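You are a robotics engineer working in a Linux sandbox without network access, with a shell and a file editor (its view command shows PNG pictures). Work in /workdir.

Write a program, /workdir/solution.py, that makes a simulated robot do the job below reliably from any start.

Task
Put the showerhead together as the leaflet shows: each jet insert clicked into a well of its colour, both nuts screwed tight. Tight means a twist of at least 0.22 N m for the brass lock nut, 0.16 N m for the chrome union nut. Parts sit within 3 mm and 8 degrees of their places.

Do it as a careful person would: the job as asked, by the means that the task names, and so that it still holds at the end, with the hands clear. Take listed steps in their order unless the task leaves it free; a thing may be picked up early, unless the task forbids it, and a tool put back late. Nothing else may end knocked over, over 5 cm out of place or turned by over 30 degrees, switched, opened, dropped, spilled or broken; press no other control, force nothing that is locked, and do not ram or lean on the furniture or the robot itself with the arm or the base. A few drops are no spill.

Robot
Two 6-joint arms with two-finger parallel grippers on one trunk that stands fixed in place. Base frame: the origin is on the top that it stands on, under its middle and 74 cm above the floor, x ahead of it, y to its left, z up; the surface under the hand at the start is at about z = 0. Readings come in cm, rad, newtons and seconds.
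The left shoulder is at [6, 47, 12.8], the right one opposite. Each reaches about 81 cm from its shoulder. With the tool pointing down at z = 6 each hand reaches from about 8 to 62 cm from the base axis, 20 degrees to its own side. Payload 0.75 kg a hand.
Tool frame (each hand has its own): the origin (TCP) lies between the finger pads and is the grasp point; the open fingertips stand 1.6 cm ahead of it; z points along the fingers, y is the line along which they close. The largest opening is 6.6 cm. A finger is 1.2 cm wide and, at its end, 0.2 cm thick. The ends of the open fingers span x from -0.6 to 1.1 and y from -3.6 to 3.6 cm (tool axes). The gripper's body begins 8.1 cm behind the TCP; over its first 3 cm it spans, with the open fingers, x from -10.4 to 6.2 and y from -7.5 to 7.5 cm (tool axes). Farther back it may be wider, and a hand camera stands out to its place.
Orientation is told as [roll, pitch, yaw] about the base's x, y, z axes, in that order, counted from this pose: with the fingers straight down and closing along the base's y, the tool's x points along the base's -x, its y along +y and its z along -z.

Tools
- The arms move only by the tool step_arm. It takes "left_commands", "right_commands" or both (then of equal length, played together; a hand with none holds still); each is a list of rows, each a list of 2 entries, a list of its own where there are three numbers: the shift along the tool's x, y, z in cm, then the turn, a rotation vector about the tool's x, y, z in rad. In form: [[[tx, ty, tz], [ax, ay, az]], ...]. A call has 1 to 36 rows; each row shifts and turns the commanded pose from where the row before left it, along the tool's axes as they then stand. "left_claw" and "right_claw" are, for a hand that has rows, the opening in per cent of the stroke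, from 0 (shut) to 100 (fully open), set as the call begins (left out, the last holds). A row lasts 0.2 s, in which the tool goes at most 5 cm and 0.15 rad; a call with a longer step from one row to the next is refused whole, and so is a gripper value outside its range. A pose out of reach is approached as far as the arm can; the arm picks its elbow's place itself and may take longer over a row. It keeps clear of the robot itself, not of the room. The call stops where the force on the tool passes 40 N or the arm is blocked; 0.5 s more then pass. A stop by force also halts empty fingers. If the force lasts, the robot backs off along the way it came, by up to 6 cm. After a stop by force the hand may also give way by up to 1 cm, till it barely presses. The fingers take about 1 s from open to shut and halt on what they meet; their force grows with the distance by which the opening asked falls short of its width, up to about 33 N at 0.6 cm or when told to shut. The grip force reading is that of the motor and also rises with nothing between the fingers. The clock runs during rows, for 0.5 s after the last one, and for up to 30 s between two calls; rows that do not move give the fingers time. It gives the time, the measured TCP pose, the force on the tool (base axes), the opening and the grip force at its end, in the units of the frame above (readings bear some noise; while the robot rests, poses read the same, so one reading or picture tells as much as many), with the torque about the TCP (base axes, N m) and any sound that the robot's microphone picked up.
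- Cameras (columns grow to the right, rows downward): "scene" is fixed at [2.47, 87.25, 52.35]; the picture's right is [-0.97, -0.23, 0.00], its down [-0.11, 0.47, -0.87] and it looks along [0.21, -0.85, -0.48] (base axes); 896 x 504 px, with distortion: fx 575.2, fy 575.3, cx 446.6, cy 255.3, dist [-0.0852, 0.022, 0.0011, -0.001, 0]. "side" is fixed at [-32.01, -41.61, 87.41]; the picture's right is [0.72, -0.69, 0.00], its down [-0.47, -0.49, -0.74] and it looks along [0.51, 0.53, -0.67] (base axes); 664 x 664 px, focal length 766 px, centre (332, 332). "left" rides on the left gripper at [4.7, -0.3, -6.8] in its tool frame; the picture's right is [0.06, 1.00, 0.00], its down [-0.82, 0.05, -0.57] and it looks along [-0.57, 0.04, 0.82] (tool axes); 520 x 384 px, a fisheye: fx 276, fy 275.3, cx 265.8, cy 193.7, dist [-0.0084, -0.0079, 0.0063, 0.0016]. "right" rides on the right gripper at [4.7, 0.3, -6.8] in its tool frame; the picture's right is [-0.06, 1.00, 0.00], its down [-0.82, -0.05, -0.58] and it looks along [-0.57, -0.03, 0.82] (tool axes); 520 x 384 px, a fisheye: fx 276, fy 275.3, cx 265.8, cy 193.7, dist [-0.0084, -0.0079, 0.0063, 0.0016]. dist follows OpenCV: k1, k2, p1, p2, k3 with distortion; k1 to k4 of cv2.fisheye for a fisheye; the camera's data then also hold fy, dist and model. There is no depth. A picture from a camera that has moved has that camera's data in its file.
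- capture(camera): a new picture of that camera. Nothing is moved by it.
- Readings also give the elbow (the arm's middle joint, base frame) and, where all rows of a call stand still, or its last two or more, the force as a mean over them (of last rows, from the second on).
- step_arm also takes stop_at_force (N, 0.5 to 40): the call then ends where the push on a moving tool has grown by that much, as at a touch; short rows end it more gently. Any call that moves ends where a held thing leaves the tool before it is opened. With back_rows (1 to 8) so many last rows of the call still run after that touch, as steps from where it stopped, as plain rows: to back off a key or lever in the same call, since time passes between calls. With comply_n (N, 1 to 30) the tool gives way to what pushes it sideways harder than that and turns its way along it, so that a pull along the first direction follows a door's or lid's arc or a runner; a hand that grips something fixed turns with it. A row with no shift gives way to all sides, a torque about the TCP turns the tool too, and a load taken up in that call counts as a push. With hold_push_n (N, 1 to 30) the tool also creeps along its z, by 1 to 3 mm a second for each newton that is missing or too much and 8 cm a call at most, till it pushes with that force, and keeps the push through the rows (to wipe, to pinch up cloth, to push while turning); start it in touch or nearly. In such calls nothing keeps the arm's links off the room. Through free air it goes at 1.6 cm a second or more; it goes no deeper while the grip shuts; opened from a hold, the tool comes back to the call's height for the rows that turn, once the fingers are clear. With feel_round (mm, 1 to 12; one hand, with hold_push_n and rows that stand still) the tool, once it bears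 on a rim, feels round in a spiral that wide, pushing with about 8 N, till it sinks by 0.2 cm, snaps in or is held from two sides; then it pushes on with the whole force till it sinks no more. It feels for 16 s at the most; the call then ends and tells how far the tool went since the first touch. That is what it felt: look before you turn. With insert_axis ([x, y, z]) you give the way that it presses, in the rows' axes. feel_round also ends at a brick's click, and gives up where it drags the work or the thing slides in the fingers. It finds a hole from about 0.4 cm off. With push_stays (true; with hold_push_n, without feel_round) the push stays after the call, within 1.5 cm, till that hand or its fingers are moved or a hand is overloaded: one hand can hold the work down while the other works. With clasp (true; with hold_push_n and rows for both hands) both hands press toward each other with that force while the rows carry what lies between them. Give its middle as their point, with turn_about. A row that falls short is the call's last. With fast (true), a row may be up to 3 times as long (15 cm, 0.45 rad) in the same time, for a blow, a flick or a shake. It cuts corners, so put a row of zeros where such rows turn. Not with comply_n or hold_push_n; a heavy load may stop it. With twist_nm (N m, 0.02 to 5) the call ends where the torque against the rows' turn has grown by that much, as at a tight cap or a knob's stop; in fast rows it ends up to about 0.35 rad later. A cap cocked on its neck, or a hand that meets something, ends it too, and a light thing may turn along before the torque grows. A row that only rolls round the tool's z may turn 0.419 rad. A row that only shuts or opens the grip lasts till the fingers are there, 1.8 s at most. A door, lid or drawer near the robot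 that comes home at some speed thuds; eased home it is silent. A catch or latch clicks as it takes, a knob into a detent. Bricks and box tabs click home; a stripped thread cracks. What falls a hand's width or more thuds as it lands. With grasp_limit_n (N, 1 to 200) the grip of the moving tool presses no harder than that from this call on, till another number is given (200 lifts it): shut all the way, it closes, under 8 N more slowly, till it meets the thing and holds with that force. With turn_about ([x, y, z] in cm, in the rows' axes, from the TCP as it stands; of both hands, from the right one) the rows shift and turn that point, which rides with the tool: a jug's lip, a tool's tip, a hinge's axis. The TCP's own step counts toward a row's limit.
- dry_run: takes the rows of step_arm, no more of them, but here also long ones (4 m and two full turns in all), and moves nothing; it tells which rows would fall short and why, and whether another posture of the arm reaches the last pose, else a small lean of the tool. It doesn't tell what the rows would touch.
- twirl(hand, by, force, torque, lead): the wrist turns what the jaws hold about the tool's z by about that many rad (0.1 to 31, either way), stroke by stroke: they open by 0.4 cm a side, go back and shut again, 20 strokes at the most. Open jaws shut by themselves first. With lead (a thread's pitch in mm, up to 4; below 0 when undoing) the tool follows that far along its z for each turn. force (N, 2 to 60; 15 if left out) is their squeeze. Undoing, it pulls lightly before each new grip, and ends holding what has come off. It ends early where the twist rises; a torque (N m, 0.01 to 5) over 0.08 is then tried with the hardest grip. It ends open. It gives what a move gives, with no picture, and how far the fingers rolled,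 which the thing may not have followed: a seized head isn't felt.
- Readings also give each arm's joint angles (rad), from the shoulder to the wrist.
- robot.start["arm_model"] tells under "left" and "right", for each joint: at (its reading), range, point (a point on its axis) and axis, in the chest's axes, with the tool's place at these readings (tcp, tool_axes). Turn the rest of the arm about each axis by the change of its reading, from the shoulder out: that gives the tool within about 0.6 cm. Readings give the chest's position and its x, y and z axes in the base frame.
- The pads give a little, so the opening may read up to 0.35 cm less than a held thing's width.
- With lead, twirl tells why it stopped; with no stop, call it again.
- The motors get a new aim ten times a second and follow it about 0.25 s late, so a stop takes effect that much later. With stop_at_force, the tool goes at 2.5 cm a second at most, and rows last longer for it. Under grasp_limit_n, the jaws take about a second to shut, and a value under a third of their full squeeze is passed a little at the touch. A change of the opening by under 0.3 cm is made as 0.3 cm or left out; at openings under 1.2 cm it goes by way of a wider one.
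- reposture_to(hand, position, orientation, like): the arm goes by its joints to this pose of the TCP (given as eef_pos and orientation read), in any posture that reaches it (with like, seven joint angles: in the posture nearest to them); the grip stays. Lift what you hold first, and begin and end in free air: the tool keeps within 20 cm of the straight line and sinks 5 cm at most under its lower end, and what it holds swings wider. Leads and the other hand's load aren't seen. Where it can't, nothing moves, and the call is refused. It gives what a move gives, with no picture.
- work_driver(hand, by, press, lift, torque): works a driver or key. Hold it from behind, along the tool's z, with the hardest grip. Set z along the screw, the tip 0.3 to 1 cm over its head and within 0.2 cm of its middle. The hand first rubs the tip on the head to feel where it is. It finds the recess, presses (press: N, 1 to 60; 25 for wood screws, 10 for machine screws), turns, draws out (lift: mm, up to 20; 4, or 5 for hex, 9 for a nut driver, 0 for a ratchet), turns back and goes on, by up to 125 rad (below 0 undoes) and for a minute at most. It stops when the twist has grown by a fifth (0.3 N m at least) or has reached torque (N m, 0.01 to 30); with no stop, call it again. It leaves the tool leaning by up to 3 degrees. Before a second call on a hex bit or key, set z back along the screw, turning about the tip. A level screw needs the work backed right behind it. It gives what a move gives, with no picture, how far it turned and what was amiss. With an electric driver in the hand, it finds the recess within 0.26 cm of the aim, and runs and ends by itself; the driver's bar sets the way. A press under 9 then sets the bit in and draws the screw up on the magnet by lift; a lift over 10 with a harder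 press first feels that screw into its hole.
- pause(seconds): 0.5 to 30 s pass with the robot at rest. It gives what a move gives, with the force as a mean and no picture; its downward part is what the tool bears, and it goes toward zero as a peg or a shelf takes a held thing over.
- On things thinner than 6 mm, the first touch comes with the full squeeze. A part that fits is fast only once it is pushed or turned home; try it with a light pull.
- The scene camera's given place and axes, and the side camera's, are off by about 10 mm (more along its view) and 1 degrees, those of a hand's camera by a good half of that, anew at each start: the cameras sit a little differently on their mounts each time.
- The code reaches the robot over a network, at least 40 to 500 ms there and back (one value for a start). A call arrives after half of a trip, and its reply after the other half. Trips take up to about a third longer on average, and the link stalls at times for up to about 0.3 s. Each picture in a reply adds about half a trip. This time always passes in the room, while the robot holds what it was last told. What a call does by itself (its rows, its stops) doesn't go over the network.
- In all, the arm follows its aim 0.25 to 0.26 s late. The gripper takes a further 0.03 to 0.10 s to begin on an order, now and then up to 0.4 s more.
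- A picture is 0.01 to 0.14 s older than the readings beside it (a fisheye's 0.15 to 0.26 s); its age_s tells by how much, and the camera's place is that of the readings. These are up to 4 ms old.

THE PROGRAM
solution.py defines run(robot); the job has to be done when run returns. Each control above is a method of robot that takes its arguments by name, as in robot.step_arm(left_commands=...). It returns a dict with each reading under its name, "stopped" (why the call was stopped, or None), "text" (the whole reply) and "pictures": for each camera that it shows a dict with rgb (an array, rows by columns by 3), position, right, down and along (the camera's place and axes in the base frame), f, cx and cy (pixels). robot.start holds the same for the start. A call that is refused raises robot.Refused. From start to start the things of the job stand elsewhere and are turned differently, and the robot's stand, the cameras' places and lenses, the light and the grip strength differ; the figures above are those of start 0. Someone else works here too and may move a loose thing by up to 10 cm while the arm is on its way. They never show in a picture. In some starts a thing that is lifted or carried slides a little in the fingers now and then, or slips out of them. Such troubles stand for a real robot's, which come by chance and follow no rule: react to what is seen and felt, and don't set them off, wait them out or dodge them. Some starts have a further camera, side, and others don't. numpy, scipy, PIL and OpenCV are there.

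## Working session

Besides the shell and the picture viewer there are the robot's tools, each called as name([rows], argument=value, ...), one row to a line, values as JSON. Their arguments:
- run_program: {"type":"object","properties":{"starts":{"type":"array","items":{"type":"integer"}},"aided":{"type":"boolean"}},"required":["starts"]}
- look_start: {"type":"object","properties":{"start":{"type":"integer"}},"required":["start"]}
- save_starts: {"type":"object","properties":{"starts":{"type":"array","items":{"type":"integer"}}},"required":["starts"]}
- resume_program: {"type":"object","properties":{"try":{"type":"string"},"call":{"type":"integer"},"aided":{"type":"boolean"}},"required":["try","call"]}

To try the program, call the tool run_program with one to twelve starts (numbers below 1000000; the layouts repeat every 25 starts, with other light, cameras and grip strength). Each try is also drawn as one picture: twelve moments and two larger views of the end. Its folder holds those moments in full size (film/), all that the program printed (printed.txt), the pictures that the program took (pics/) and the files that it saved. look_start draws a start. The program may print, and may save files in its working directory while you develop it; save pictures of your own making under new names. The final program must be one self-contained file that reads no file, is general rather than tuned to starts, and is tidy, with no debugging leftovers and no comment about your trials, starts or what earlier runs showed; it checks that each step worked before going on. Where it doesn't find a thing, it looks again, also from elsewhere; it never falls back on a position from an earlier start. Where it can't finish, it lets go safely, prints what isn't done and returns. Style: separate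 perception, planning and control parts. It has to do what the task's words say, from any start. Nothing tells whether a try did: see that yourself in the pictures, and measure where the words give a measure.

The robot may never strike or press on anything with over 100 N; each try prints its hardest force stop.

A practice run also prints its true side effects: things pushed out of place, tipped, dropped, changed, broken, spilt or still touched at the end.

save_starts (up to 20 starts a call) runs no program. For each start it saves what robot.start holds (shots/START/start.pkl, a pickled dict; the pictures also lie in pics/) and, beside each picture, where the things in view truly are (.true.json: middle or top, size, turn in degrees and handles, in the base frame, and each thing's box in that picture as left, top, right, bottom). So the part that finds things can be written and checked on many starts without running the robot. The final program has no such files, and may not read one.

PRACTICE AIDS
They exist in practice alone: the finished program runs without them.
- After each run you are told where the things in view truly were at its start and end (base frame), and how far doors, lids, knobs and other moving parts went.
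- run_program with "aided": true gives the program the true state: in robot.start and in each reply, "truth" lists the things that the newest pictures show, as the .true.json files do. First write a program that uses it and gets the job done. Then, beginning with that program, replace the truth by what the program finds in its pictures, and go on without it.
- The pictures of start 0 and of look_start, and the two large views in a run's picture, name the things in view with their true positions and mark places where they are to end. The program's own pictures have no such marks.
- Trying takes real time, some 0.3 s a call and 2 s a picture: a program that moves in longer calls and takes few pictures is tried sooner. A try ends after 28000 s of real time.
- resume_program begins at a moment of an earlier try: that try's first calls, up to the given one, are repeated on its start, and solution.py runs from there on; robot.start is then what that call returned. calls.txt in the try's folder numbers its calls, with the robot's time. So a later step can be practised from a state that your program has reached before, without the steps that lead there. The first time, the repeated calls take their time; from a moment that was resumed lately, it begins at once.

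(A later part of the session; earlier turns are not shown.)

```bash
cd /workdir && cat src/45_parts*
```

```text
# =============================================================================
# Perception: finding the loose parts
# =============================================================================

# How a part lies is sure once one of its ends has been seen from near by.
NEAR = 19.0
Part = namedtuple("Part", "shape pose level score distance sure", defaults=(0.0, 0.56, 2 * NEAR, False))


def tilt_of(pose):
    return angle_between(pose[:3, 2], UP)


def moved(part, seen):
    """Whether a part is seen too far from where it was taken to be for a plan to hold."""
    return (flat_distance(part.shape.middle(part.pose), part.shape.middle(seen.pose)) > 0.8
            or angle_between(part.pose[:3, 2], seen.pose[:3, 2]) > 12.0)


def worth(part):
    """A sighting counts the more, the better it fits, the nearer it was made and the surer it is."""
    return part.score - part.distance / 100 + 0.2 * part.sure


def likeness(view, shape, pose):
    """How well the picture's colours agree with the part at this pose, and how much of it is in view; 0 to 1 each."""
    middle, local = shape.middle(pose), inverse(pose)
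    span = np.linspace(-1, 1, 36) * (np.hypot(shape.radius, shape.height / 2) + 0.3)
    points = middle + np.stack(np.meshgrid(span, span), -1) @ turn_onto(UP, middle - view.eye)[:, :2].T
    eye = apply(local, view.eye)
    paints = shape.paints[shape.cast(eye, unit(apply(local, points) - eye).reshape(-1, 3))[0]].reshape(36, 36)
    seen = view.shows(points) & (cv2.dilate((paints != "").astype(np.uint8), np.ones((5, 5))) > 0)
    in_view = np.mean(seen[paints != ""])
    body, dark, rest = seen & (paints == shape.colour), seen & (paints == "dark"), seen & (paints != "dark")
    if body.sum() < 15 or rest.sum() < 15:
        return 0.0, in_view
    pixels = view.project(points)
    hue, saturation, value = (view.sample(image, pixels) for image in (view.hue, view.saturation, view.value))
    if shape.colour not in COLOURS:
        darkness = np.percentile(value[dark], 30) / np.median(value[rest]) if dark.sum() > 5 else float("dark" in shape.paints)
        vivid = np.mean((saturation[body] > 0.55) & (value[body] > 0.25) & (hue[body] < 170))
        return float(np.clip(2.2 - 2.5 * darkness, 0, 1) * np.clip(1.5 - 2 * vivid, 0, 1)), in_view
    low, high, least = COLOURS[shape.colour]
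    contrast = view.sample(view.rgb, pixels) @ CONTRAST[shape.colour]
    strong = np.maximum((contrast / max(np.percentile(contrast[body], 75), 10.0) - 0.45) / 0.3,
                        (saturation / max(np.percentile(saturation[body], 75), 1.2 * least) - 0.6) / 0.25)
    painted = np.clip(strong, 0, 1) * (hue > low - 4) * (hue < high + 4) * (saturation > 0.7 * least)
    blur = np.linalg.norm(middle - view.eye) / view.focal[0] / (span[1] - span[0])
    misses = cv2.GaussianBlur((paints == shape.colour).astype(float), (0, 0), blur) - painted
    misses = cv2.GaussianBlur(misses * seen, (0, 0), 1.0)
    return float(np.clip(1.1 - 1.5 * (misses ** 2).sum() / body.sum(), 0, 1.1) / 1.1), in_view


def slide(view, shape, pose, span):
    """Slides the part's outline over the picture, level and by up to span; gives the best edge match and its pose."""
    outline = shape.outline(view, pose)
    if len(outline.points) < 12:
        return 0.0, pose
    outline = Outline(*(column[::len(column) // 120 + 1] for column in outline))
    pixels, normals = view.normals(outline)
    middle = shape.middle(pose)
    steps = np.linspace(-span, span, 15)
    shifts = np.stack(np.meshgrid(steps, steps, [0.0]), -1).reshape(-1, 3)
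    moved = pixels + (view.project(middle + shifts) - view.project(middle))[:, None]
    width = max(1.0, 0.6 * (steps[1] - steps[0]) * view.focal[0] / np.linalg.norm(middle - view.eye))
    fall = view.sample(view.rgb, moved - width * normals) - view.sample(view.rgb, moved + width * normals)
    strength = np.where(outline.contrasts.any(1), np.einsum("snc,nc->sn", fall, outline.contrasts),
                        0.35 * np.sqrt(np.einsum("snc,snc->sn", fall, fall)))
    scores = np.tanh(strength / 12).mean(1)
    return scores.max(), shifted(pose, shifts[scores.argmax()])


def fit_resting(view, shape, pose, level, by_edges_alone=False):
    """Fits a part that rests on a level; one that stands or lies flat keeps to that."""
    tilt = min(shape.tilts, key=lambda tilt: abs(tilt - tilt_of(pose)))
    leans = 0 < tilt < 60

    def doubts(pose):
        keeps = pose[:2, 2] / 0.01 if tilt in (0, 180) else [np.radians(tilt_of(pose) - tilt) / (0.3 if leans else 0.04)]
        return np.r_[(shape.lowest(pose) - level) / 0.15, keeps]

    fit = align([view], shape.outline, pose, (5, 3, 3, 2), doubts)
    agreement, in_view = likeness(view, shape, fit.pose)
    score = (np.sqrt(fit.share) if shape.colour in COLOURS else fit.share) * (1.0 if by_edges_alone else agreement)
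    score *= min(1.0, fit.matched / 40) * min(1.0, in_view / (0.75 if shape.radius < 3 else 0.45))
    sight = shape.middle(fit.pose) - view.eye
    distance = float(np.linalg.norm(sight))
    return Part(shape, fit.pose, level, score * (1.0 if tilt == 0 else 0.95), distance,
                distance < NEAR and abs(sight @ fit.pose[:3, 2]) > 0.35 * distance)


def refit(view, part):
    """A known part, fitted anew near where it was. The colours of a lying chrome part are those that it mirrors."""
    mirrors = part.shape is UNION_NUT and part.sure and tilt_of(part.pose) > 60.0
    again = fit_resting(view, part.shape, slide(view, part.shape, part.pose, 0.8)[1], part.level, mirrors)
    return again._replace(sure=again.sure or (part.sure and not moved(part, again)))


def fit_held(view, shape, hold):
    """A held part's pose in the tool's frame, and how well it fits. It may have slid and turned between the pads."""
    def fit_from(x, z, turn):
        guess = shifted(frame(FINGERTIP, rotation([0.0, turn, 0.0])) @ frame(-FINGERTIP) @ hold, [x, 0.0, z])

        def doubts(pose):
            now = inverse(view.tool) @ pose
            miss = shape.middle(now) - shape.middle(guess) * [1, 0, 1]
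            return np.r_[miss / [0.2, 0.05, 0.2 if z or turn else 0.1], now[1, 2] / 0.02,
                         cross(now[:3, 2], guess[:3, 2])[1] / (0.15 if turn else 0.025)]

        fit = align([view], shape.outline, view.tool @ guess, (8, 5, 3, 2, 2), doubts)
        chance = max(0.1, 1.4 / np.sqrt(fit.matched + 1))
        return inverse(view.tool) @ fit.pose, fit.share - chance * any((x, z, turn))

    slips = [(0.0, 0.0, 0.0), (0.0, 0.5, 0.0), (0.0, -0.5, 0.0), (0.5, 0.0, 0.0), (-0.5, 0.0, 0.0), (0.5, 0.5, 0.0),
             (-0.5, 0.5, 0.0), *((0.0, 0.0, turn) for turn in (-0.45, -0.15, 0.15, 0.45))]
    return max(itertools.starmap(fit_from, slips), key=lambda result: result[1])


def resting_poses(view, shape, pixel, level, tilt):
    """Poses at which a part with this tilt would show at the pixel."""
    count = 1 if tilt % 180 == 0 else 6 if tilt < 60 else 12
    for yaw in np.arange(count) * 2 * np.pi / count:
        pose = frame(axes=rotation(UP * yaw) @ rotation([0.0, np.radians(tilt), 0.0]))
        middle = shape.middle(pose)
        yield shifted(pose, view.on_level(pixel, level + middle[2] - shape.lowest(pose)) - middle)


def levels_at(kit, view, shape, pixel):
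    """The heights of what a part that shows at this pixel may rest on."""
    levels = {float(kit.ground(view.on_level(pixel, 1.5), margin)) for margin in (-1.5, 1.5)}
    if shape is WASHER and flat_distance(view.on_level(pixel, PEG_TOP), kit.peg()) < 3.0:
        levels.add(kit.place[2] + PEG_TOP)
    if flat_distance(view.on_level(pixel, WELL_TOP + 1.0), kit.stem()) < PLATE_RADIUS + 1.0:
        levels = {kit.place[2] + WELL_TOP, kit.place[2] + WELL_FLOOR + 0.15}
    return levels


def borne(kit, part):
    """Whether the ground under a part can be at the part's level."""
    off_board = kit.off_board(part.shape.middle(part.pose))
    if part.level > kit.place[2] + BOARD_TOP / 2:
        return off_board < 0.5
    return off_board > (-0.5 if 3.0 < tilt_of(part.pose) < 60.0 else 0.4)


def identify(kit, view, shapes, pixel):
    """The part that best explains what the picture shows at a pixel; or None."""
    fits = []
    for standing in (True, False):
        for shape in shapes:
            span = 0.7 if shape.colour in COLOURS else 0.9 + 0.25 * shape.radius
            guesses = [(*slide(view, shape, pose, span), level)
                       for tilt in (shape.tilts[:1] if standing else shape.tilts[1:])
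                       for level in levels_at(kit, view, shape, pixel)
                       for pose in resting_poses(view, shape, pixel, level, tilt)]
            guesses.sort(key=lambda guess: -guess[0])
            found = [fit_resting(view, shape, pose, level) for match, pose, level in guesses[:4] if match > 0.3]
            fits += [fit if borne(kit, fit) else fit._replace(score=0.7 * fit.score) for fit in found]
        if any(fit.score > 0.8 for fit in fits):
            break
    return max(fits, key=lambda fit: fit.score, default=None)


class Chart:
    """What a view shows of the work area, seen from straight above."""

    PITCH = 0.25
    GRID = np.stack(np.meshgrid(np.arange(*WORK_AREA[0], PITCH), np.arange(*WORK_AREA[1], PITCH), [BOARD_TOP]), -1)[:, :, 0]

    def __init__(self, view, kit):
        self.view, self.kit, self.points = view, kit, apply(kit.pose, self.GRID)
        self.pixels = view.project(self.points)
        sights = self.points - view.eye
        self.seen = view.shows(self.points) & (np.linalg.norm(sights, axis=-1) < 40) & (unit(sights)[..., 2] < -0.55)
        self.off_board = kit.off_board(self.points)

    def hide(self, pillars):
        """Leaves out what is taken up by these pillars or lies behind them."""
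        hidden = np.zeros(self.view.value.shape, np.float32)
        for x, y, radius, top in pillars:
            heights = np.array([0.0, top / 2, top]).clip(0.0, self.view.eye[2] - 1.0)
            rings = [x, y, 0.0] + (radius + 0.25) * circle(16) + heights[:, None, None] * UP
            fill_hull(hidden, self.view.project(rings.reshape(-1, 3)))
        self.seen &= self.view.sample(hidden, self.pixels) < 0.5

    def shows(self, point):
        """Whether the spot behind this point, as the camera sees it, is in the chart and not left out."""
        behind = self.view.on_level(self.view.project(point), self.points[0, 0, 2])
        column, row = np.rint((apply(inverse(self.kit.pose), behind)[:2] - WORK_AREA[:, 0]) / self.PITCH).astype(int)
        return 0 <= row < self.seen.shape[0] and 0 <= column < self.seen.shape[1] and self.seen[row, column]

    def painted(self, colours):
        mask = np.any([self.view.mask(colour) for colour in colours], axis=0)
        return self.seen & (self.view.sample(mask.astype(np.float32), self.pixels) > 0.5)

    def strange(self):
        """Where the picture looks unlike the board or the table that would be there, shadows apart."""
        shades = np.log(self.view.sample(self.view.rgb, self.pixels) + 12)
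        strange = np.zeros(self.seen.shape, bool)
        for ground, usual in ((self.off_board < -0.6, self.painted(["blue"])), (self.off_board > 0.8, self.seen)):
            usual = ground & usual
            change = shades - (np.median(shades[usual], axis=0) if usual.sum() > 100 else 0.0)
            light = change.mean(-1)
            strange |= ground & ((np.ptp(change, axis=-1) > 0.3) | (light < -0.6) | (light > 0.3))
        coloured = self.painted(["green", "orange", "red", "brass"]).astype(np.uint8)
        return strange & self.seen & (cv2.dilate(coloured, np.ones((7, 7))) == 0)

    def blobs(self, mask, radius, least):
        """Pixels at the middles of patches of about this radius that stand alone, the clearest first."""
        reach = int((1.3 * radius + 2.0) / self.PITCH)
        distance = self.PITCH * np.hypot(*np.meshgrid(*[np.arange(-reach, reach + 1)] * 2))
        inside = np.clip(1.3 - distance / radius, 0, 1)
        around = np.abs(distance - (reach - 1.5) * self.PITCH) < 0.4
        answer = cv2.filter2D(mask.astype(np.float32), -1, (inside / inside.sum() - around / around.sum()).astype(np.float32))
        peaks = (answer > least) & (answer == cv2.dilate(answer, np.ones((9, 9))))
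        return self.pixels[peaks][np.argsort(-answer[peaks])][:8]


class World:
    """What is known of the table: the kit, the loose parts, the mounted ones, and how often each spot was seen."""

    FOUND = 0.55

    def __init__(self, shoulders):
        self.fixed = np.array([*ROBOT_PILLARS, *((x, y, *size) for x, y, _ in shoulders for size in ARM_BASE)])
        self.kit, self.loose, self.mounted = None, [], []
        self.looks = np.zeros(Chart.GRID.shape[:2])

    def pillars(self, parts=None):
        """Pillars (x, y, radius, top) round the robot, the kit with what is mounted on it, and the loose parts."""
        parts = self.mounted + (self.loose if parts is None else parts)
        return np.vstack([self.fixed] + ([] if self.kit is None else [self.kit.pillars()])
                         + [part.shape.pillars(part.pose) for part in parts])

    def found(self, shape):
        return sorted((part for part in self.loose if part.shape is shape and part.score > self.FOUND),
                      key=lambda part: -part.score)

    def left_to_mount(self, shape):
        return PARTS_LIST.count(shape) - sum(part.shape is shape for part in self.mounted)

    def to_mount(self):
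        return [shape for shape in dict.fromkeys(PARTS_LIST) if self.left_to_mount(shape)]

    def missing(self):
        return [shape for shape in PARTS_LIST if len(self.found(shape)) < self.left_to_mount(shape)]

    def surplus(self, part):
        """Whether all parts of this one's shape are accounted for by better sightings."""
        return sum(other.score > part.score for other in self.found(part.shape)) >= self.left_to_mount(part.shape)

    def forget(self, part):
        self.loose = [other for other in self.loose if other is not part]

    def replace(self, part, other):
        self.forget(part)
        self.loose.append(other)

    def rivals(self, part):
        """The loose parts that are taken to be where this one is."""
        middle = part.shape.middle(part.pose)
        return [other for other in self.loose
                if flat_distance(other.shape.middle(other.pose), middle) < 0.7 * (other.shape.radius + part.shape.radius)]

    def clear(self, part):
        for other in self.rivals(part):
            self.forget(other)

    def recognise(self, view, shapes, pixel):
        return identify(self.kit, view, [shape for shape in shapes if self.left_to_mount(shape)], pixel)

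    def inspect(self, view, part):
        """The part as a near view shows it; None, and it is forgotten, where it is not there."""
        pixel = view.project(part.shape.middle(part.pose))
        again = refit(view, part)
        if again.score < 0.8 or tilt_of(again.pose) > 3.0 or len(levels_at(self.kit, view, part.shape, pixel)) > 1:
            again = max(filter(None, [again, self.recognise(view, [part.shape], pixel)]), key=worth)
        self.forget(part)
        if again.score < 0.45:
            self.look_again(part.pose[:3, 3])
            return None
        self.clear(again)
        self.loose.append(again._replace(score=max(again.score, self.FOUND + 0.01)))
        return self.loose[-1]

    def around(self, point, radius):
        return np.linalg.norm(apply(self.kit.pose, Chart.GRID) - point, axis=-1) < radius

    def count_look(self, spot):
        """Counts the ground round a spot as half seen, whether or not a view can show it."""
        self.looks = self.looks + 0.5 * self.around(spot, 15.0)

    def look_again(self, near):
        """Counts the ground round a point as unseen, and all else as seen once."""
        self.looks = np.where(self.around(near, 13.0), 0.0, 1.0)

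    def note(self, part):
        """Takes up a sighting in place of worse ones of the same spot."""
        better = [other for other in self.rivals(part) if worth(other) > worth(part) and not self.surplus(other)]
        if part.score > self.FOUND and not better:
            self.clear(part)
            self.loose.append(part)

    def update(self, view):
        """Checks the known parts against a view, and takes up what else it shows."""
        chart = Chart(view, self.kit)
        self.looks = self.looks + chart.seen
        chart.hide(self.pillars([]))
        for part in list(self.loose):
            if not chart.shows(part.shape.middle(part.pose)):
                continue
            again, in_full_view = refit(view, part), likeness(view, part.shape, part.pose)[1] > 0.9
            agrees = again.score > np.clip(part.score - 0.1, self.FOUND, 0.8)
            settled = (agrees or not in_full_view) and not self.surplus(part)
            if again.score < 0.3 and in_full_view:
                self.forget(part)
                self.loose += [part._replace(score=part.score / 2)] * bool(part.score > self.FOUND)
            self.note(again)
            if settled:
                chart.hide(part.shape.pillars((again if again.score > 0.3 else part).pose))
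        self.scan(chart, SEARCHES)

    def scan_plate(self, view):
        """Takes up the inserts that a view shows lying loose on the face plate."""
        chart = Chart(view, self.kit)
        chart.hide(np.vstack([self.kit.pillars()[:1]] + [part.shape.pillars(part.pose) for part in self.mounted]))
        self.scan(chart, [([shape], (colour,), 1.3, 0.3) for colour, shape in INSERTS.items()])

    def scan(self, chart, searches):
        view = chart.view
        for shapes, colours, radius, least in searches:
            for pixel in chart.blobs(chart.painted(colours) if colours else chart.strange(), radius, least):
                part = self.recognise(view, shapes, pixel) if chart.shows(view.on_level(pixel, 1.0)) else None
                if part is not None and part.score > self.FOUND:
                    self.note(part)
                    chart.hide(part.shape.pillars(part.pose))


# What to look for: shapes, the colours of their patches (none: unlike the ground), and the patches' radius and fill.
SEARCHES = (([DISC, SHELL], (), 6.0, 0.3), ([INSERTS["green"]], ("green",), 1.3, 0.3),
            ([INSERTS["orange"], LOCK_NUT, SWIVEL], ("orange", "brass"), 1.5, 0.3), ([STRAINER], ("red",), 1.2, 0.15),
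            ([WASHER, UNION_NUT], (), 1.6, 0.2))
```

```bash
cd /workdir && cat src/50_space* src/55_grasps*
```

```text
# =============================================================================
# Planning: free space, routes and viewpoints
# =============================================================================

def box_points(xs, ys, zs):
    """Points on the faces of a box."""
    grid = np.stack(np.meshgrid(*(np.linspace(*span, int(np.ptp(span) / 1.6) + 2) for span in (xs, ys, zs))), -1)
    grid = grid.reshape(-1, 3)
    return grid[((grid == grid.min(0)) | (grid == grid.max(0))).any(1)]


HAND_BODY = np.vstack([box_points(*box) for box in HAND_BOXES])


@functools.lru_cache(maxsize=32)
def hand_points(opening):
    """Points on the fingers and on the hand's body, in the tool's frame."""
    points = [HAND_BODY]
    for cuts in finger_corners(opening):
        cuts = np.concatenate([cuts, (cuts[:, :2] + cuts[:, 2:]) / 2], axis=1)
        for low, high in zip(cuts, cuts[1:]):
            points.append(np.linspace(low, high, int((low[0, 2] - high[0, 2]) / 0.6) + 1, endpoint=False).reshape(-1, 3))
    return np.vstack(points)


class Space:
    """What a hand has to keep clear of. Things count as pillars on the table: x, y, radius and top."""

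    def __init__(self, world, without=None):
        self.kit = world.kit
        self.pillars = world.pillars([part for part in world.loose if part is not without])

    def gap(self, points):
        """The least distance from these points to anything but the ground."""
        middle = points.mean(0)
        near = np.hypot(*(self.pillars[:, :2] - middle[:2]).T) < self.pillars[:, 2] + 20.0
        x, y, radius, top = self.pillars[near & (self.pillars[:, 3] > points[:, 2].min() - 3.0)].T
        low = points[points[:, 2] < top.max(initial=0.0) + 3.0]
        gap = np.maximum(np.hypot(low[:, :1] - x, low[:, 1:2] - y) - radius, low[:, 2:] - top).min(initial=3.0)
        if self.kit is None:
            return gap
        ahead, aside, height = apply(inverse(self.kit.pose), points).T
        to_leaflet = (LEAFLET_FOOT + LEAFLET_LEAN * height - ahead).min()
        to_unknown = np.maximum(WORK_AREA[1, 1] - np.abs(aside), height - CLUTTER_HEIGHT).min()
        return min(gap, to_leaflet, max(to_unknown, 0.25))

    def headroom(self, points):
        """The least height of these points over the ground."""
        return (points[:, 2] - (0.0 if self.kit is None else self.kit.ground(points, 0.2))).min()


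def within_reach(model, pose):
    """Joint readings for the pose, moved towards the shoulder as far as it takes to reach it; or None."""
    inward = heading(bearing(model.shoulder - pose[:3, 3]))
    return first(model.readings_for(shifted(pose, distance * inward)) for distance in range(25))


def raised(model, joints, height):
    """Joint readings that lead from these up to a height: straight up as far as the arm can, then inwards."""
    pose = model.tool(joints)
    rises = np.arange(height - pose[2, 3], 0.3, -0.7)
    ladder = [joints, first(model.readings_for(shifted(pose, rise * UP), joints) for rise in rises)]
    if len(rises) and model.readings_for(shifted(pose, rises[0] * UP), joints) is None:
        ladder.append(within_reach(model, shifted(pose, rises[0] * UP)))
    return [rung for rung in ladder if rung is not None]


def sweep(model, start, goal):
    """Joint readings after start up to goal, along a way that swings round the shoulder and turns as the joints would."""
    a, b = (model.tool(joints)[:3, 3] - model.shoulder for joints in (start, goal))
    count = int(max(np.linalg.norm(b - a) / 2.0, np.abs(goal - start).max() / 0.15)) + 1
    way = []
    for share in np.arange(1, count) / count:
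        joints = start + share * (goal - start)
        radius = (1 - share) * np.hypot(*a[:2]) + share * np.hypot(*b[:2])
        direction = heading((1 - share) * bearing(a) + share * bearing(b))
        position = model.shoulder + radius * direction + UP * (a[2] + share * (b[2] - a[2]))
        way.append(first([model.readings_for(frame(position, model.tool(joints)[:3, :3]), joints), joints]))
    return way + [goal]


def route(model, space, start, goal, points):
    """A clear way between two postures, if need be by way of the middle of the arm's field; or None."""
    way = direct_route(model, space, start, goal, points)
    if way is None:
        middle = np.array([27.0, 0.35 * model.shoulder[1], 18.0])
        between = within_reach(model, frame(middle, tool_axes(bearing(middle - model.shoulder))))
        legs = [direct_route(model, space, *leg, points) for leg in ((start, between), (between, goal))]
        way = None if None in legs else legs[0] + legs[1]
    return way


def direct_route(model, space, start, goal, points):
    """The lowest clear way between two postures for these points of hand and load, as joint readings; or None."""
    best, best_gap = None, 0.1
    level = max(model.tool(start)[2, 3], model.tool(goal)[2, 3])
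    for rise in (0.0, 1.5, 3.0, 5.0, 7.0, 10.0, 14.0):
        out, back = raised(model, start, level + rise), raised(model, goal, level + rise)[::-1]
        across = out[min(1, len(out) - 1):] + back[:max(1, len(back) - 1)]
        gap = np.inf
        for leg in zip(across, across[1:]):
            for joints in sweep(model, *leg):
                placed = apply(model.tool(joints), points)
                gap = min(gap, space.gap(placed), space.headroom(placed))
        if gap > best_gap + 0.1:
            best, best_gap = out[1:] + back, gap
        if best_gap > 1.4:
            break
    return best


def viewpoint(model, target, distance, turn=0.0, pitch=10.0, roll=0.0):
    """Joint readings at which the camera shows the target clear of the fingers; or None. The angles are in degrees."""
    axes = tool_axes(bearing(target - model.shoulder) + np.radians(turn), np.radians(pitch), np.radians(roll))
    sight = model.given_seat[:3, 3] + distance * np.array([-0.34, 0.0, 0.94])
    return within_reach(model, frame(target - axes @ sight, axes))


def parking_place(model):
    """Straight ahead of the shoulder and high up, out of the other arm's way."""
    return within_reach(model, frame(model.shoulder * [1, 1, 0] + [24.0, 0.0, 21.0], tool_axes(0.0)))


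def next_look(world, arms, at_work):
    """The arm and the spot to look at next: much ground near the board that is seen little, and not far to go."""
    points = apply(world.kit.pose, Chart.GRID[::4, ::4])
    need = 0.15 ** world.looks[::4, ::4] * np.where(world.kit.off_board(points) < 9.0, 1.0, 0.2)
    need = cv2.blur(need, (21, 21), borderType=cv2.BORDER_CONSTANT)
    choices = []
    for spot, gain in zip(points[7:-4:6, 7:-7:6].reshape(-1, 3), need[7:-4:6, 7:-7:6].ravel()):
        for arm in arms:
            if 17.0 < flat_distance(spot, arm.model.shoulder) < 50.0:
                way = flat_distance(spot, arm.pose[:3, 3]) + (0.0 if arm in at_work else 150.0)
                choices.append((gain / (60.0 + way), arm, spot))
    return max(choices, key=lambda choice: choice[0])[1:]
# =============================================================================
# Planning: how to take a part, and where to put it down for a better hold
# =============================================================================

# Width between the fingers; height of the fingertips over the foot in a hold from above, and of the pads in a
# slanted one (None where there is none); the most that the fingers may squeeze, in N.
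Grip = namedtuple("Grip", "width tips side force")
GRIPS = {**{shape: Grip(2.4, 0.95, 1.05, 200) for shape in INSERTS.values()},
         DISC: Grip(3.4, 0.85, None, 200), SHELL: Grip(4.05, 3.85, None, 200), WASHER: Grip(3.3, -0.05, 0.27, 200),
         LOCK_NUT: Grip(3.75, 0.55, 0.7, 200), STRAINER: Grip(1.3, 0.62, 0.1, 15), SWIVEL: Grip(1.6, 2.6, 1.3, 200),
         UNION_NUT: Grip(3.75, 1.2, 1.7, 200)}
MOST_TILT = np.radians(46)
# The least cost of a grasp that serves only to move a part elsewhere.
ROUGH = 11.0
SLANTS = np.radians([0, 20, 35, 46, 54, 62, 70, 80, 90, 105, 120, 135, 150])

# A hold is the part's pose in the tool's frame.
Load = namedtuple("Load", "shape hold")
Grasp = namedtuple("Grasp", "cost model tool hold opening hover")
Placing = namedtuple("Placing", "cost tool rest")


def hold_for(shape, slant):
    """The hold in which the part leans by slant, in the plane of the fingers, when these point straight down."""
    grip, axes = GRIPS[shape], FINGERS_DOWN @ rotation([0.0, slant, 0.0])
    if abs(slant) < 0.01:
        return frame([0.25, 0.0, FINGERTIP[2] + grip.tips], axes)
    by_cap = shape is STRAINER and abs(slant) < 0.5
    return frame(FINGERTIP - 0.45 * UP - (grip.tips + 0.55 if by_cap else grip.side) * axes[:, 2], axes)


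def slant_of(hold):
    return float(np.arctan2(-hold[0, 2], -hold[2, 2]))


def upright(hold):
    return angle_between(hold[:3, 2], -UP) < 12.0 and not askew(hold)


def askew(hold):
    """Whether the part's axis lies off the plane between the fingers."""
    return abs(hold[1, 2]) > 0.12


def tool_for(hold, pose, near):
    """The tool pose that has a part in this hold at this pose, turned as nearly like near as can be."""
    axes = turn_onto(near @ hold[:3, 2], pose[:3, 2]) @ near
    return frame(pose[:3, 3] - axes @ hold[:3, 3], axes)


def fits_between(load, opening):
    """Whether fingers that have shut to this opening can have the load between them."""
    width, shape = GRIPS[load.shape].width, load.shape
    if askew(load.hold):
        return min(width, shape.height) - 0.4 < opening < np.hypot(2 * shape.radius, shape.height) + 0.3
    return width - 0.6 < opening < max(width, min(2 * shape.radius, shape.height + 1.0)) + 0.5


def mounting_yaw(model, stack, shape):
    """An insert is held with the fingers passing on both sides of the stem, any other part with the wrist untwisted."""
    target = stack.target(shape, 0.0)[:3, 3]
    outward, radial = bearing(target - model.shoulder), target - stack.pose[:3, 3]
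    return outward + (0.0 if np.linalg.norm(radial) < 1.0 else wrapped(2 * (bearing(radial) - outward)) / 2)


def descent(seat):
    """The heights by which a part is lowered onto its place: close together where it may meet something."""
    between = np.arange(seat.entry - 1.0, seat.rest + 0.5, -0.7)
    return sorted({seat.entry - 0.05, seat.entry - 0.3, *between, *(seat.rest + np.array([0.1, -0.1, -0.3]))}, reverse=True)


def lowered(tool, load, level):
    """The tool pose at the height where its load meets a level, or else its fingertips nearly do."""
    tips = apply(tool, hand_points(round(2 * load.shape.radius, 1)))[:, 2].min()
    return shifted(tool, (level - min(load.shape.lowest(tool @ load.hold), tips - 0.25)) * UP)


def backed_off(tool, distance):
    return shifted(tool, -distance * tool[:3, 2])


def wrapped(angle):
    return (angle + np.pi) % (2 * np.pi) - np.pi


def strain(model, space, tools, opening):
    """What speaks against an open hand passing through these poses; infinity where it cannot.

    That is a tight gap, a twisted wrist, and the nearness of the arm's base, of which the robot keeps well clear.
    """
    postures = [model.readings_for(tools[0])]
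    postures.append(None if postures[0] is None else model.readings_for(tools[-1], postures[0]))
    if postures[1] is None or space.headroom(apply(tools[0], hand_points(opening))) < 0.12:
        return np.inf
    hands = [apply(tool, hand_points(opening)) for tool in tools]
    gap = min(space.headroom(apply(tools[0], HAND_BODY)), *map(space.gap, hands))
    x, y, z = (np.vstack(hands) - model.shoulder * [1, 1, 0]).T
    crowding = max(0.0, 11.8 - (np.hypot(x, y) + 0.6 * np.maximum(0.0, z - 9.0)).min())
    return np.inf if gap < 0.2 else 8 * max(0.0, 1 - gap) ** 2 + 0.1 * abs(postures[0][5]) + 4.0 * crowding


def cheapest(choices, work_out):
    """The cheapest result of work_out(*choice), where each choice begins with a bound under its result's cost."""
    best = None
    for choice in sorted(choices, key=lambda choice: choice[0]):
        if best is not None and choice[0] > 0.93 * best.cost - 0.05:
            break
        result = work_out(*choice)
        if result is not None and result.cost < (np.inf if best is None else best.cost):
            best = result
    return best


class Planner:
    """Plans the handling of one part. The builder, who mounts the parts, has to get it in a hold from above."""

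    def __init__(self, world, builder, part, failed=()):
        self.space, self.builder, self.shape, self.failed = Space(world, part), builder, part.shape, failed
        self.spots = self.free_spots(part.pose[:3, 3])
        self.placing_costs = {}

    def free_spots(self, near):
        """Level spots with room round them that the builder reaches, and the cost of each."""
        kit, radius = self.space.kit, self.shape.radius
        local = np.stack(np.meshgrid(*(np.arange(*span, 1.0) for span in WORK_AREA), [0.0]), -1).reshape(-1, 3)
        spots = apply(kit.pose, local)
        spots[:, 2] = kit.ground(spots)
        x, y, size, _ = self.space.pillars.T
        room = (np.hypot(spots[:, :1] - x, spots[:, 1:2] - y) - size).min(1) - radius
        room = np.minimum(room, np.minimum(local[:, :2] - WORK_AREA[:, 0], WORK_AREA[:, 1] - local[:, :2]).min(1) - radius)
        edge, reach = kit.off_board(spots), np.hypot(*(spots - self.builder.shoulder)[:, :2].T)
        level = (edge > radius + 1.5) | (edge < -2.8)
        costs = (0.02 * np.linalg.norm(spots - near, axis=1) + 0.15 * np.maximum(0, reach - 48)
                 + 0.25 * np.maximum(0, 5.0 - room) + 0.2 * np.maximum(0, 19 - np.hypot(*spots[:, :2].T)))
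        good = level & (room > 1.0) & (reach > 24) & (reach < 55)
        return spots[good], costs[good]

    def best_grasp(self, models, pose):
        """The best way for one of the arms to take the part at this pose; or None."""
        grasp = self.grasp(models, pose)
        if GRIPS[self.shape].side is None or (grasp is not None and grasp.cost < ROUGH):
            return grasp
        return min(filter(None, [grasp, self.rough_grasp(models, pose)]), key=lambda grasp: grasp.cost, default=None)

    def priced(self, cost, model, tool, hold, opening):
        """A grasp, with the cost of getting there. Tool poses near those that have failed are shunned."""
        hover = FINGERTIP[2] + 1.3 - min(0.6, apply(hold, self.shape.surface)[:, 2].min())
        cost += strain(model, self.space, [backed_off(tool, hover * k / 2) for k in range(3)], opening)
        cost += sum(2.0 for other in self.failed if np.linalg.norm(difference(tool, other) / ([3.0] * 3 + [0.6] * 3)) < 1)
        return Grasp(cost, model, tool, hold, opening, hover)

    def rough_grasp(self, models, pose):
        """A way to get hold of the part anyhow, so as to put it down where there is more room; or None."""
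        middle, surface = self.shape.middle(pose), apply(pose, self.shape.surface)
        choices = [(ROUGH + 1.2 * (pitch ** 2 + 4 * roll ** 2) / MOST_TILT ** 2 + 1.5 * abs(pose[:3, 2] @ heading(yaw + np.pi / 2)),
                    model, tool_axes(yaw, pitch, roll))
                   for model in models if flat_distance(middle, model.shoulder) < WRIST_REACH
                   for yaw in np.radians(np.arange(0, 360, 20)) for pitch in np.radians([0, 20, -20, 40, -40])
                   for roll in np.radians([0, 12, -12])]

        def work_out(cost, model, axes):
            opening = min(round(2 * np.abs((surface - middle) @ axes[:, 1]).max() + 1.3, 1), FULL_OPENING)
            tool = frame(middle - axes @ (FINGERTIP - 0.45 * UP), axes)
            rise = max(0.0, 0.2 - self.space.headroom(apply(tool, hand_points(opening))))
            tool = shifted(tool, rise * UP)
            return self.priced(cost + 3 * rise, model, tool, inverse(tool) @ pose, opening) if rise < 0.6 else None

        return cheapest(choices, work_out)

    def grasp(self, models, pose, may_lay=True):
        """The best grasp that leads on to a hold from above by the builder; or None."""
        axis, choices = pose[:3, 2], []
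        slants = [0.0] if GRIPS[self.shape].side is None else np.r_[SLANTS, -SLANTS[1:]]
        for model in models:
            outward = bearing(pose[:3, 3] - model.shoulder)
            if flat_distance(pose[:3, 3], model.shoulder) > WRIST_REACH + 2.0:
                continue
            for yaw in (bearing(axis) if tilt_of(pose) > 4 else outward) + np.radians(np.arange(0, 360, 15)):
                lean, sideways = np.arctan2(axis @ heading(yaw), axis[2]), np.arcsin(0.9999 * axis @ heading(yaw + np.pi / 2))
                for slant in slants:
                    tilt = np.hypot(wrapped(lean - slant), sideways)
                    if tilt < MOST_TILT and (slant == 0 or (abs(slant) > 0.2 and abs(sideways) < 0.1)):
                        cost = (1.2 * (tilt / MOST_TILT) ** 2 + sideways ** 2
                                + (3.0 if slant else 0.0 if model is self.builder else 2.0))
                        choices.append((cost + 0.1 * abs(wrapped(yaw - outward)), cost, model, yaw, lean, slant))

        def work_out(_, cost, model, yaw, lean, slant):
            if self.placing_costs.get((model, slant, may_lay)) == np.inf:
                return None
            opening = (GRIPS[self.shape].width if slant == 0 else 2 * self.shape.radius) + 1.6
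            for shallower in (0.0, 0.1, 0.2, 0.35):
                hold = shifted(hold_for(self.shape, slant), shallower * UP)
                tool = tool_for(hold, pose, tool_axes(yaw, lean - slant))
                if self.space.headroom(apply(tool, hand_points(opening))) > 0.15:
                    break
            grasp = self.priced(cost + shallower, model, tool, hold, opening)
            if grasp.cost < np.inf and (slant != 0 or model is not self.builder):
                return grasp._replace(cost=grasp.cost + self.placing_cost(model, slant, may_lay))
            return grasp

        return cheapest(choices, work_out)

    def placing_cost(self, model, slant, may_lay):
        if (model, slant, may_lay) not in self.placing_costs:
            placing = self.placing(model, hold_for(self.shape, slant), may_lay)
            self.placing_costs[model, slant, may_lay] = np.inf if placing is None else placing.cost
        return self.placing_costs[model, slant, may_lay]

    def placing(self, model, hold, may_lay=True):
        """The best way to let go of the held part so that it stands, or else lies ready to be stood up; or None.

        A part that is let go leaning by well under its tipping angle falls onto its foot.
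        """
        if askew(hold):
            return None
        slant = slant_of(hold)
        tipping = np.arctan2(self.shape.foot_radius, self.shape.height / 2)
        placing = self.placing_at_rest(model, hold, 0.0, 0.58 * tipping)
        lying = [np.copysign(np.radians(tilt), slant) for tilt in self.shape.tilts if 60 < tilt < 150]
        if placing is None and may_lay and lying:
            return self.placing_at_rest(model, hold, lying[0], np.radians(15))
        return placing

    def any_placing(self, model, hold):
        """A way to let go of the held part with the fingers straight down, however it comes to rest; or None."""
        return self.placing_at_rest(model, hold, slant_of(hold), 1.0, for_good=True)

    def placing_at_rest(self, model, hold, rest, give, for_good=False):
        turn, (spots, costs) = rest - slant_of(hold), self.spots
        misses = {np.clip(0.8 * turn, -share * give, share * give) * (abs(turn) > 0.15) for share in (0.5, 1.0)}
        within = np.hypot(*(spots - model.shoulder)[:, :2].T) < 55
        choices = []
        for index in spread_out(spots[within], costs[within], 10):
            spot, cost = spots[within][index], costs[within][index] + (3.0 if rest else 0.0)
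            for yaw in np.radians(np.arange(-150, 151, 30)):
                choices += [(cost + 1.2 * ((turn - miss) / MOST_TILT) ** 2 + 0.5 * (miss / give) ** 2 + 0.1 * abs(yaw),
                             spot, bearing(spot - model.shoulder) + yaw, turn - miss)
                            for miss in misses if abs(turn - miss) < MOST_TILT]

        def work_out(cost, spot, yaw, pitch):
            tool = frame(axes=tool_axes(yaw, pitch))
            tool = shifted(tool, spot - self.shape.middle(tool @ hold) * [1, 1, 0])
            tool = lowered(tool, Load(self.shape, hold), spot[2])
            at_rest = frame(axes=rotation(UP * yaw) @ rotation([0.0, rest, 0.0]))
            at_rest = shifted(at_rest, spot - self.shape.middle(at_rest) * [1, 1, 0] - self.shape.lowest(at_rest) * UP)
            opening = FULL_OPENING if askew(hold) else min(2 * self.shape.radius, GRIPS[self.shape].width + 0.8) + 1.6
            cost += strain(model, self.space, [tool, shifted(tool, 3.0 * UP)], opening)
            if cost < np.inf and rest and not for_good:
                across = abs(np.sin(yaw - bearing(spot - self.builder.shoulder))) > 0.8
                onward = self.grasp([self.builder], at_rest, may_lay=False) if across else None
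                cost += np.inf if onward is None else max(0.0, onward.cost - 5.0)
            return Placing(cost, tool, tool @ hold if for_good else at_rest)

        return cheapest(choices, work_out)


def spread_out(spots, costs, count):
    """The indices of the cheapest spots that lie well apart."""
    chosen = []
    for index in np.argsort(costs):
        if len(chosen) < count and all(flat_distance(spots[index], spots[other]) > 4.0 for other in chosen):
            chosen.append(index)
    return chosen
```

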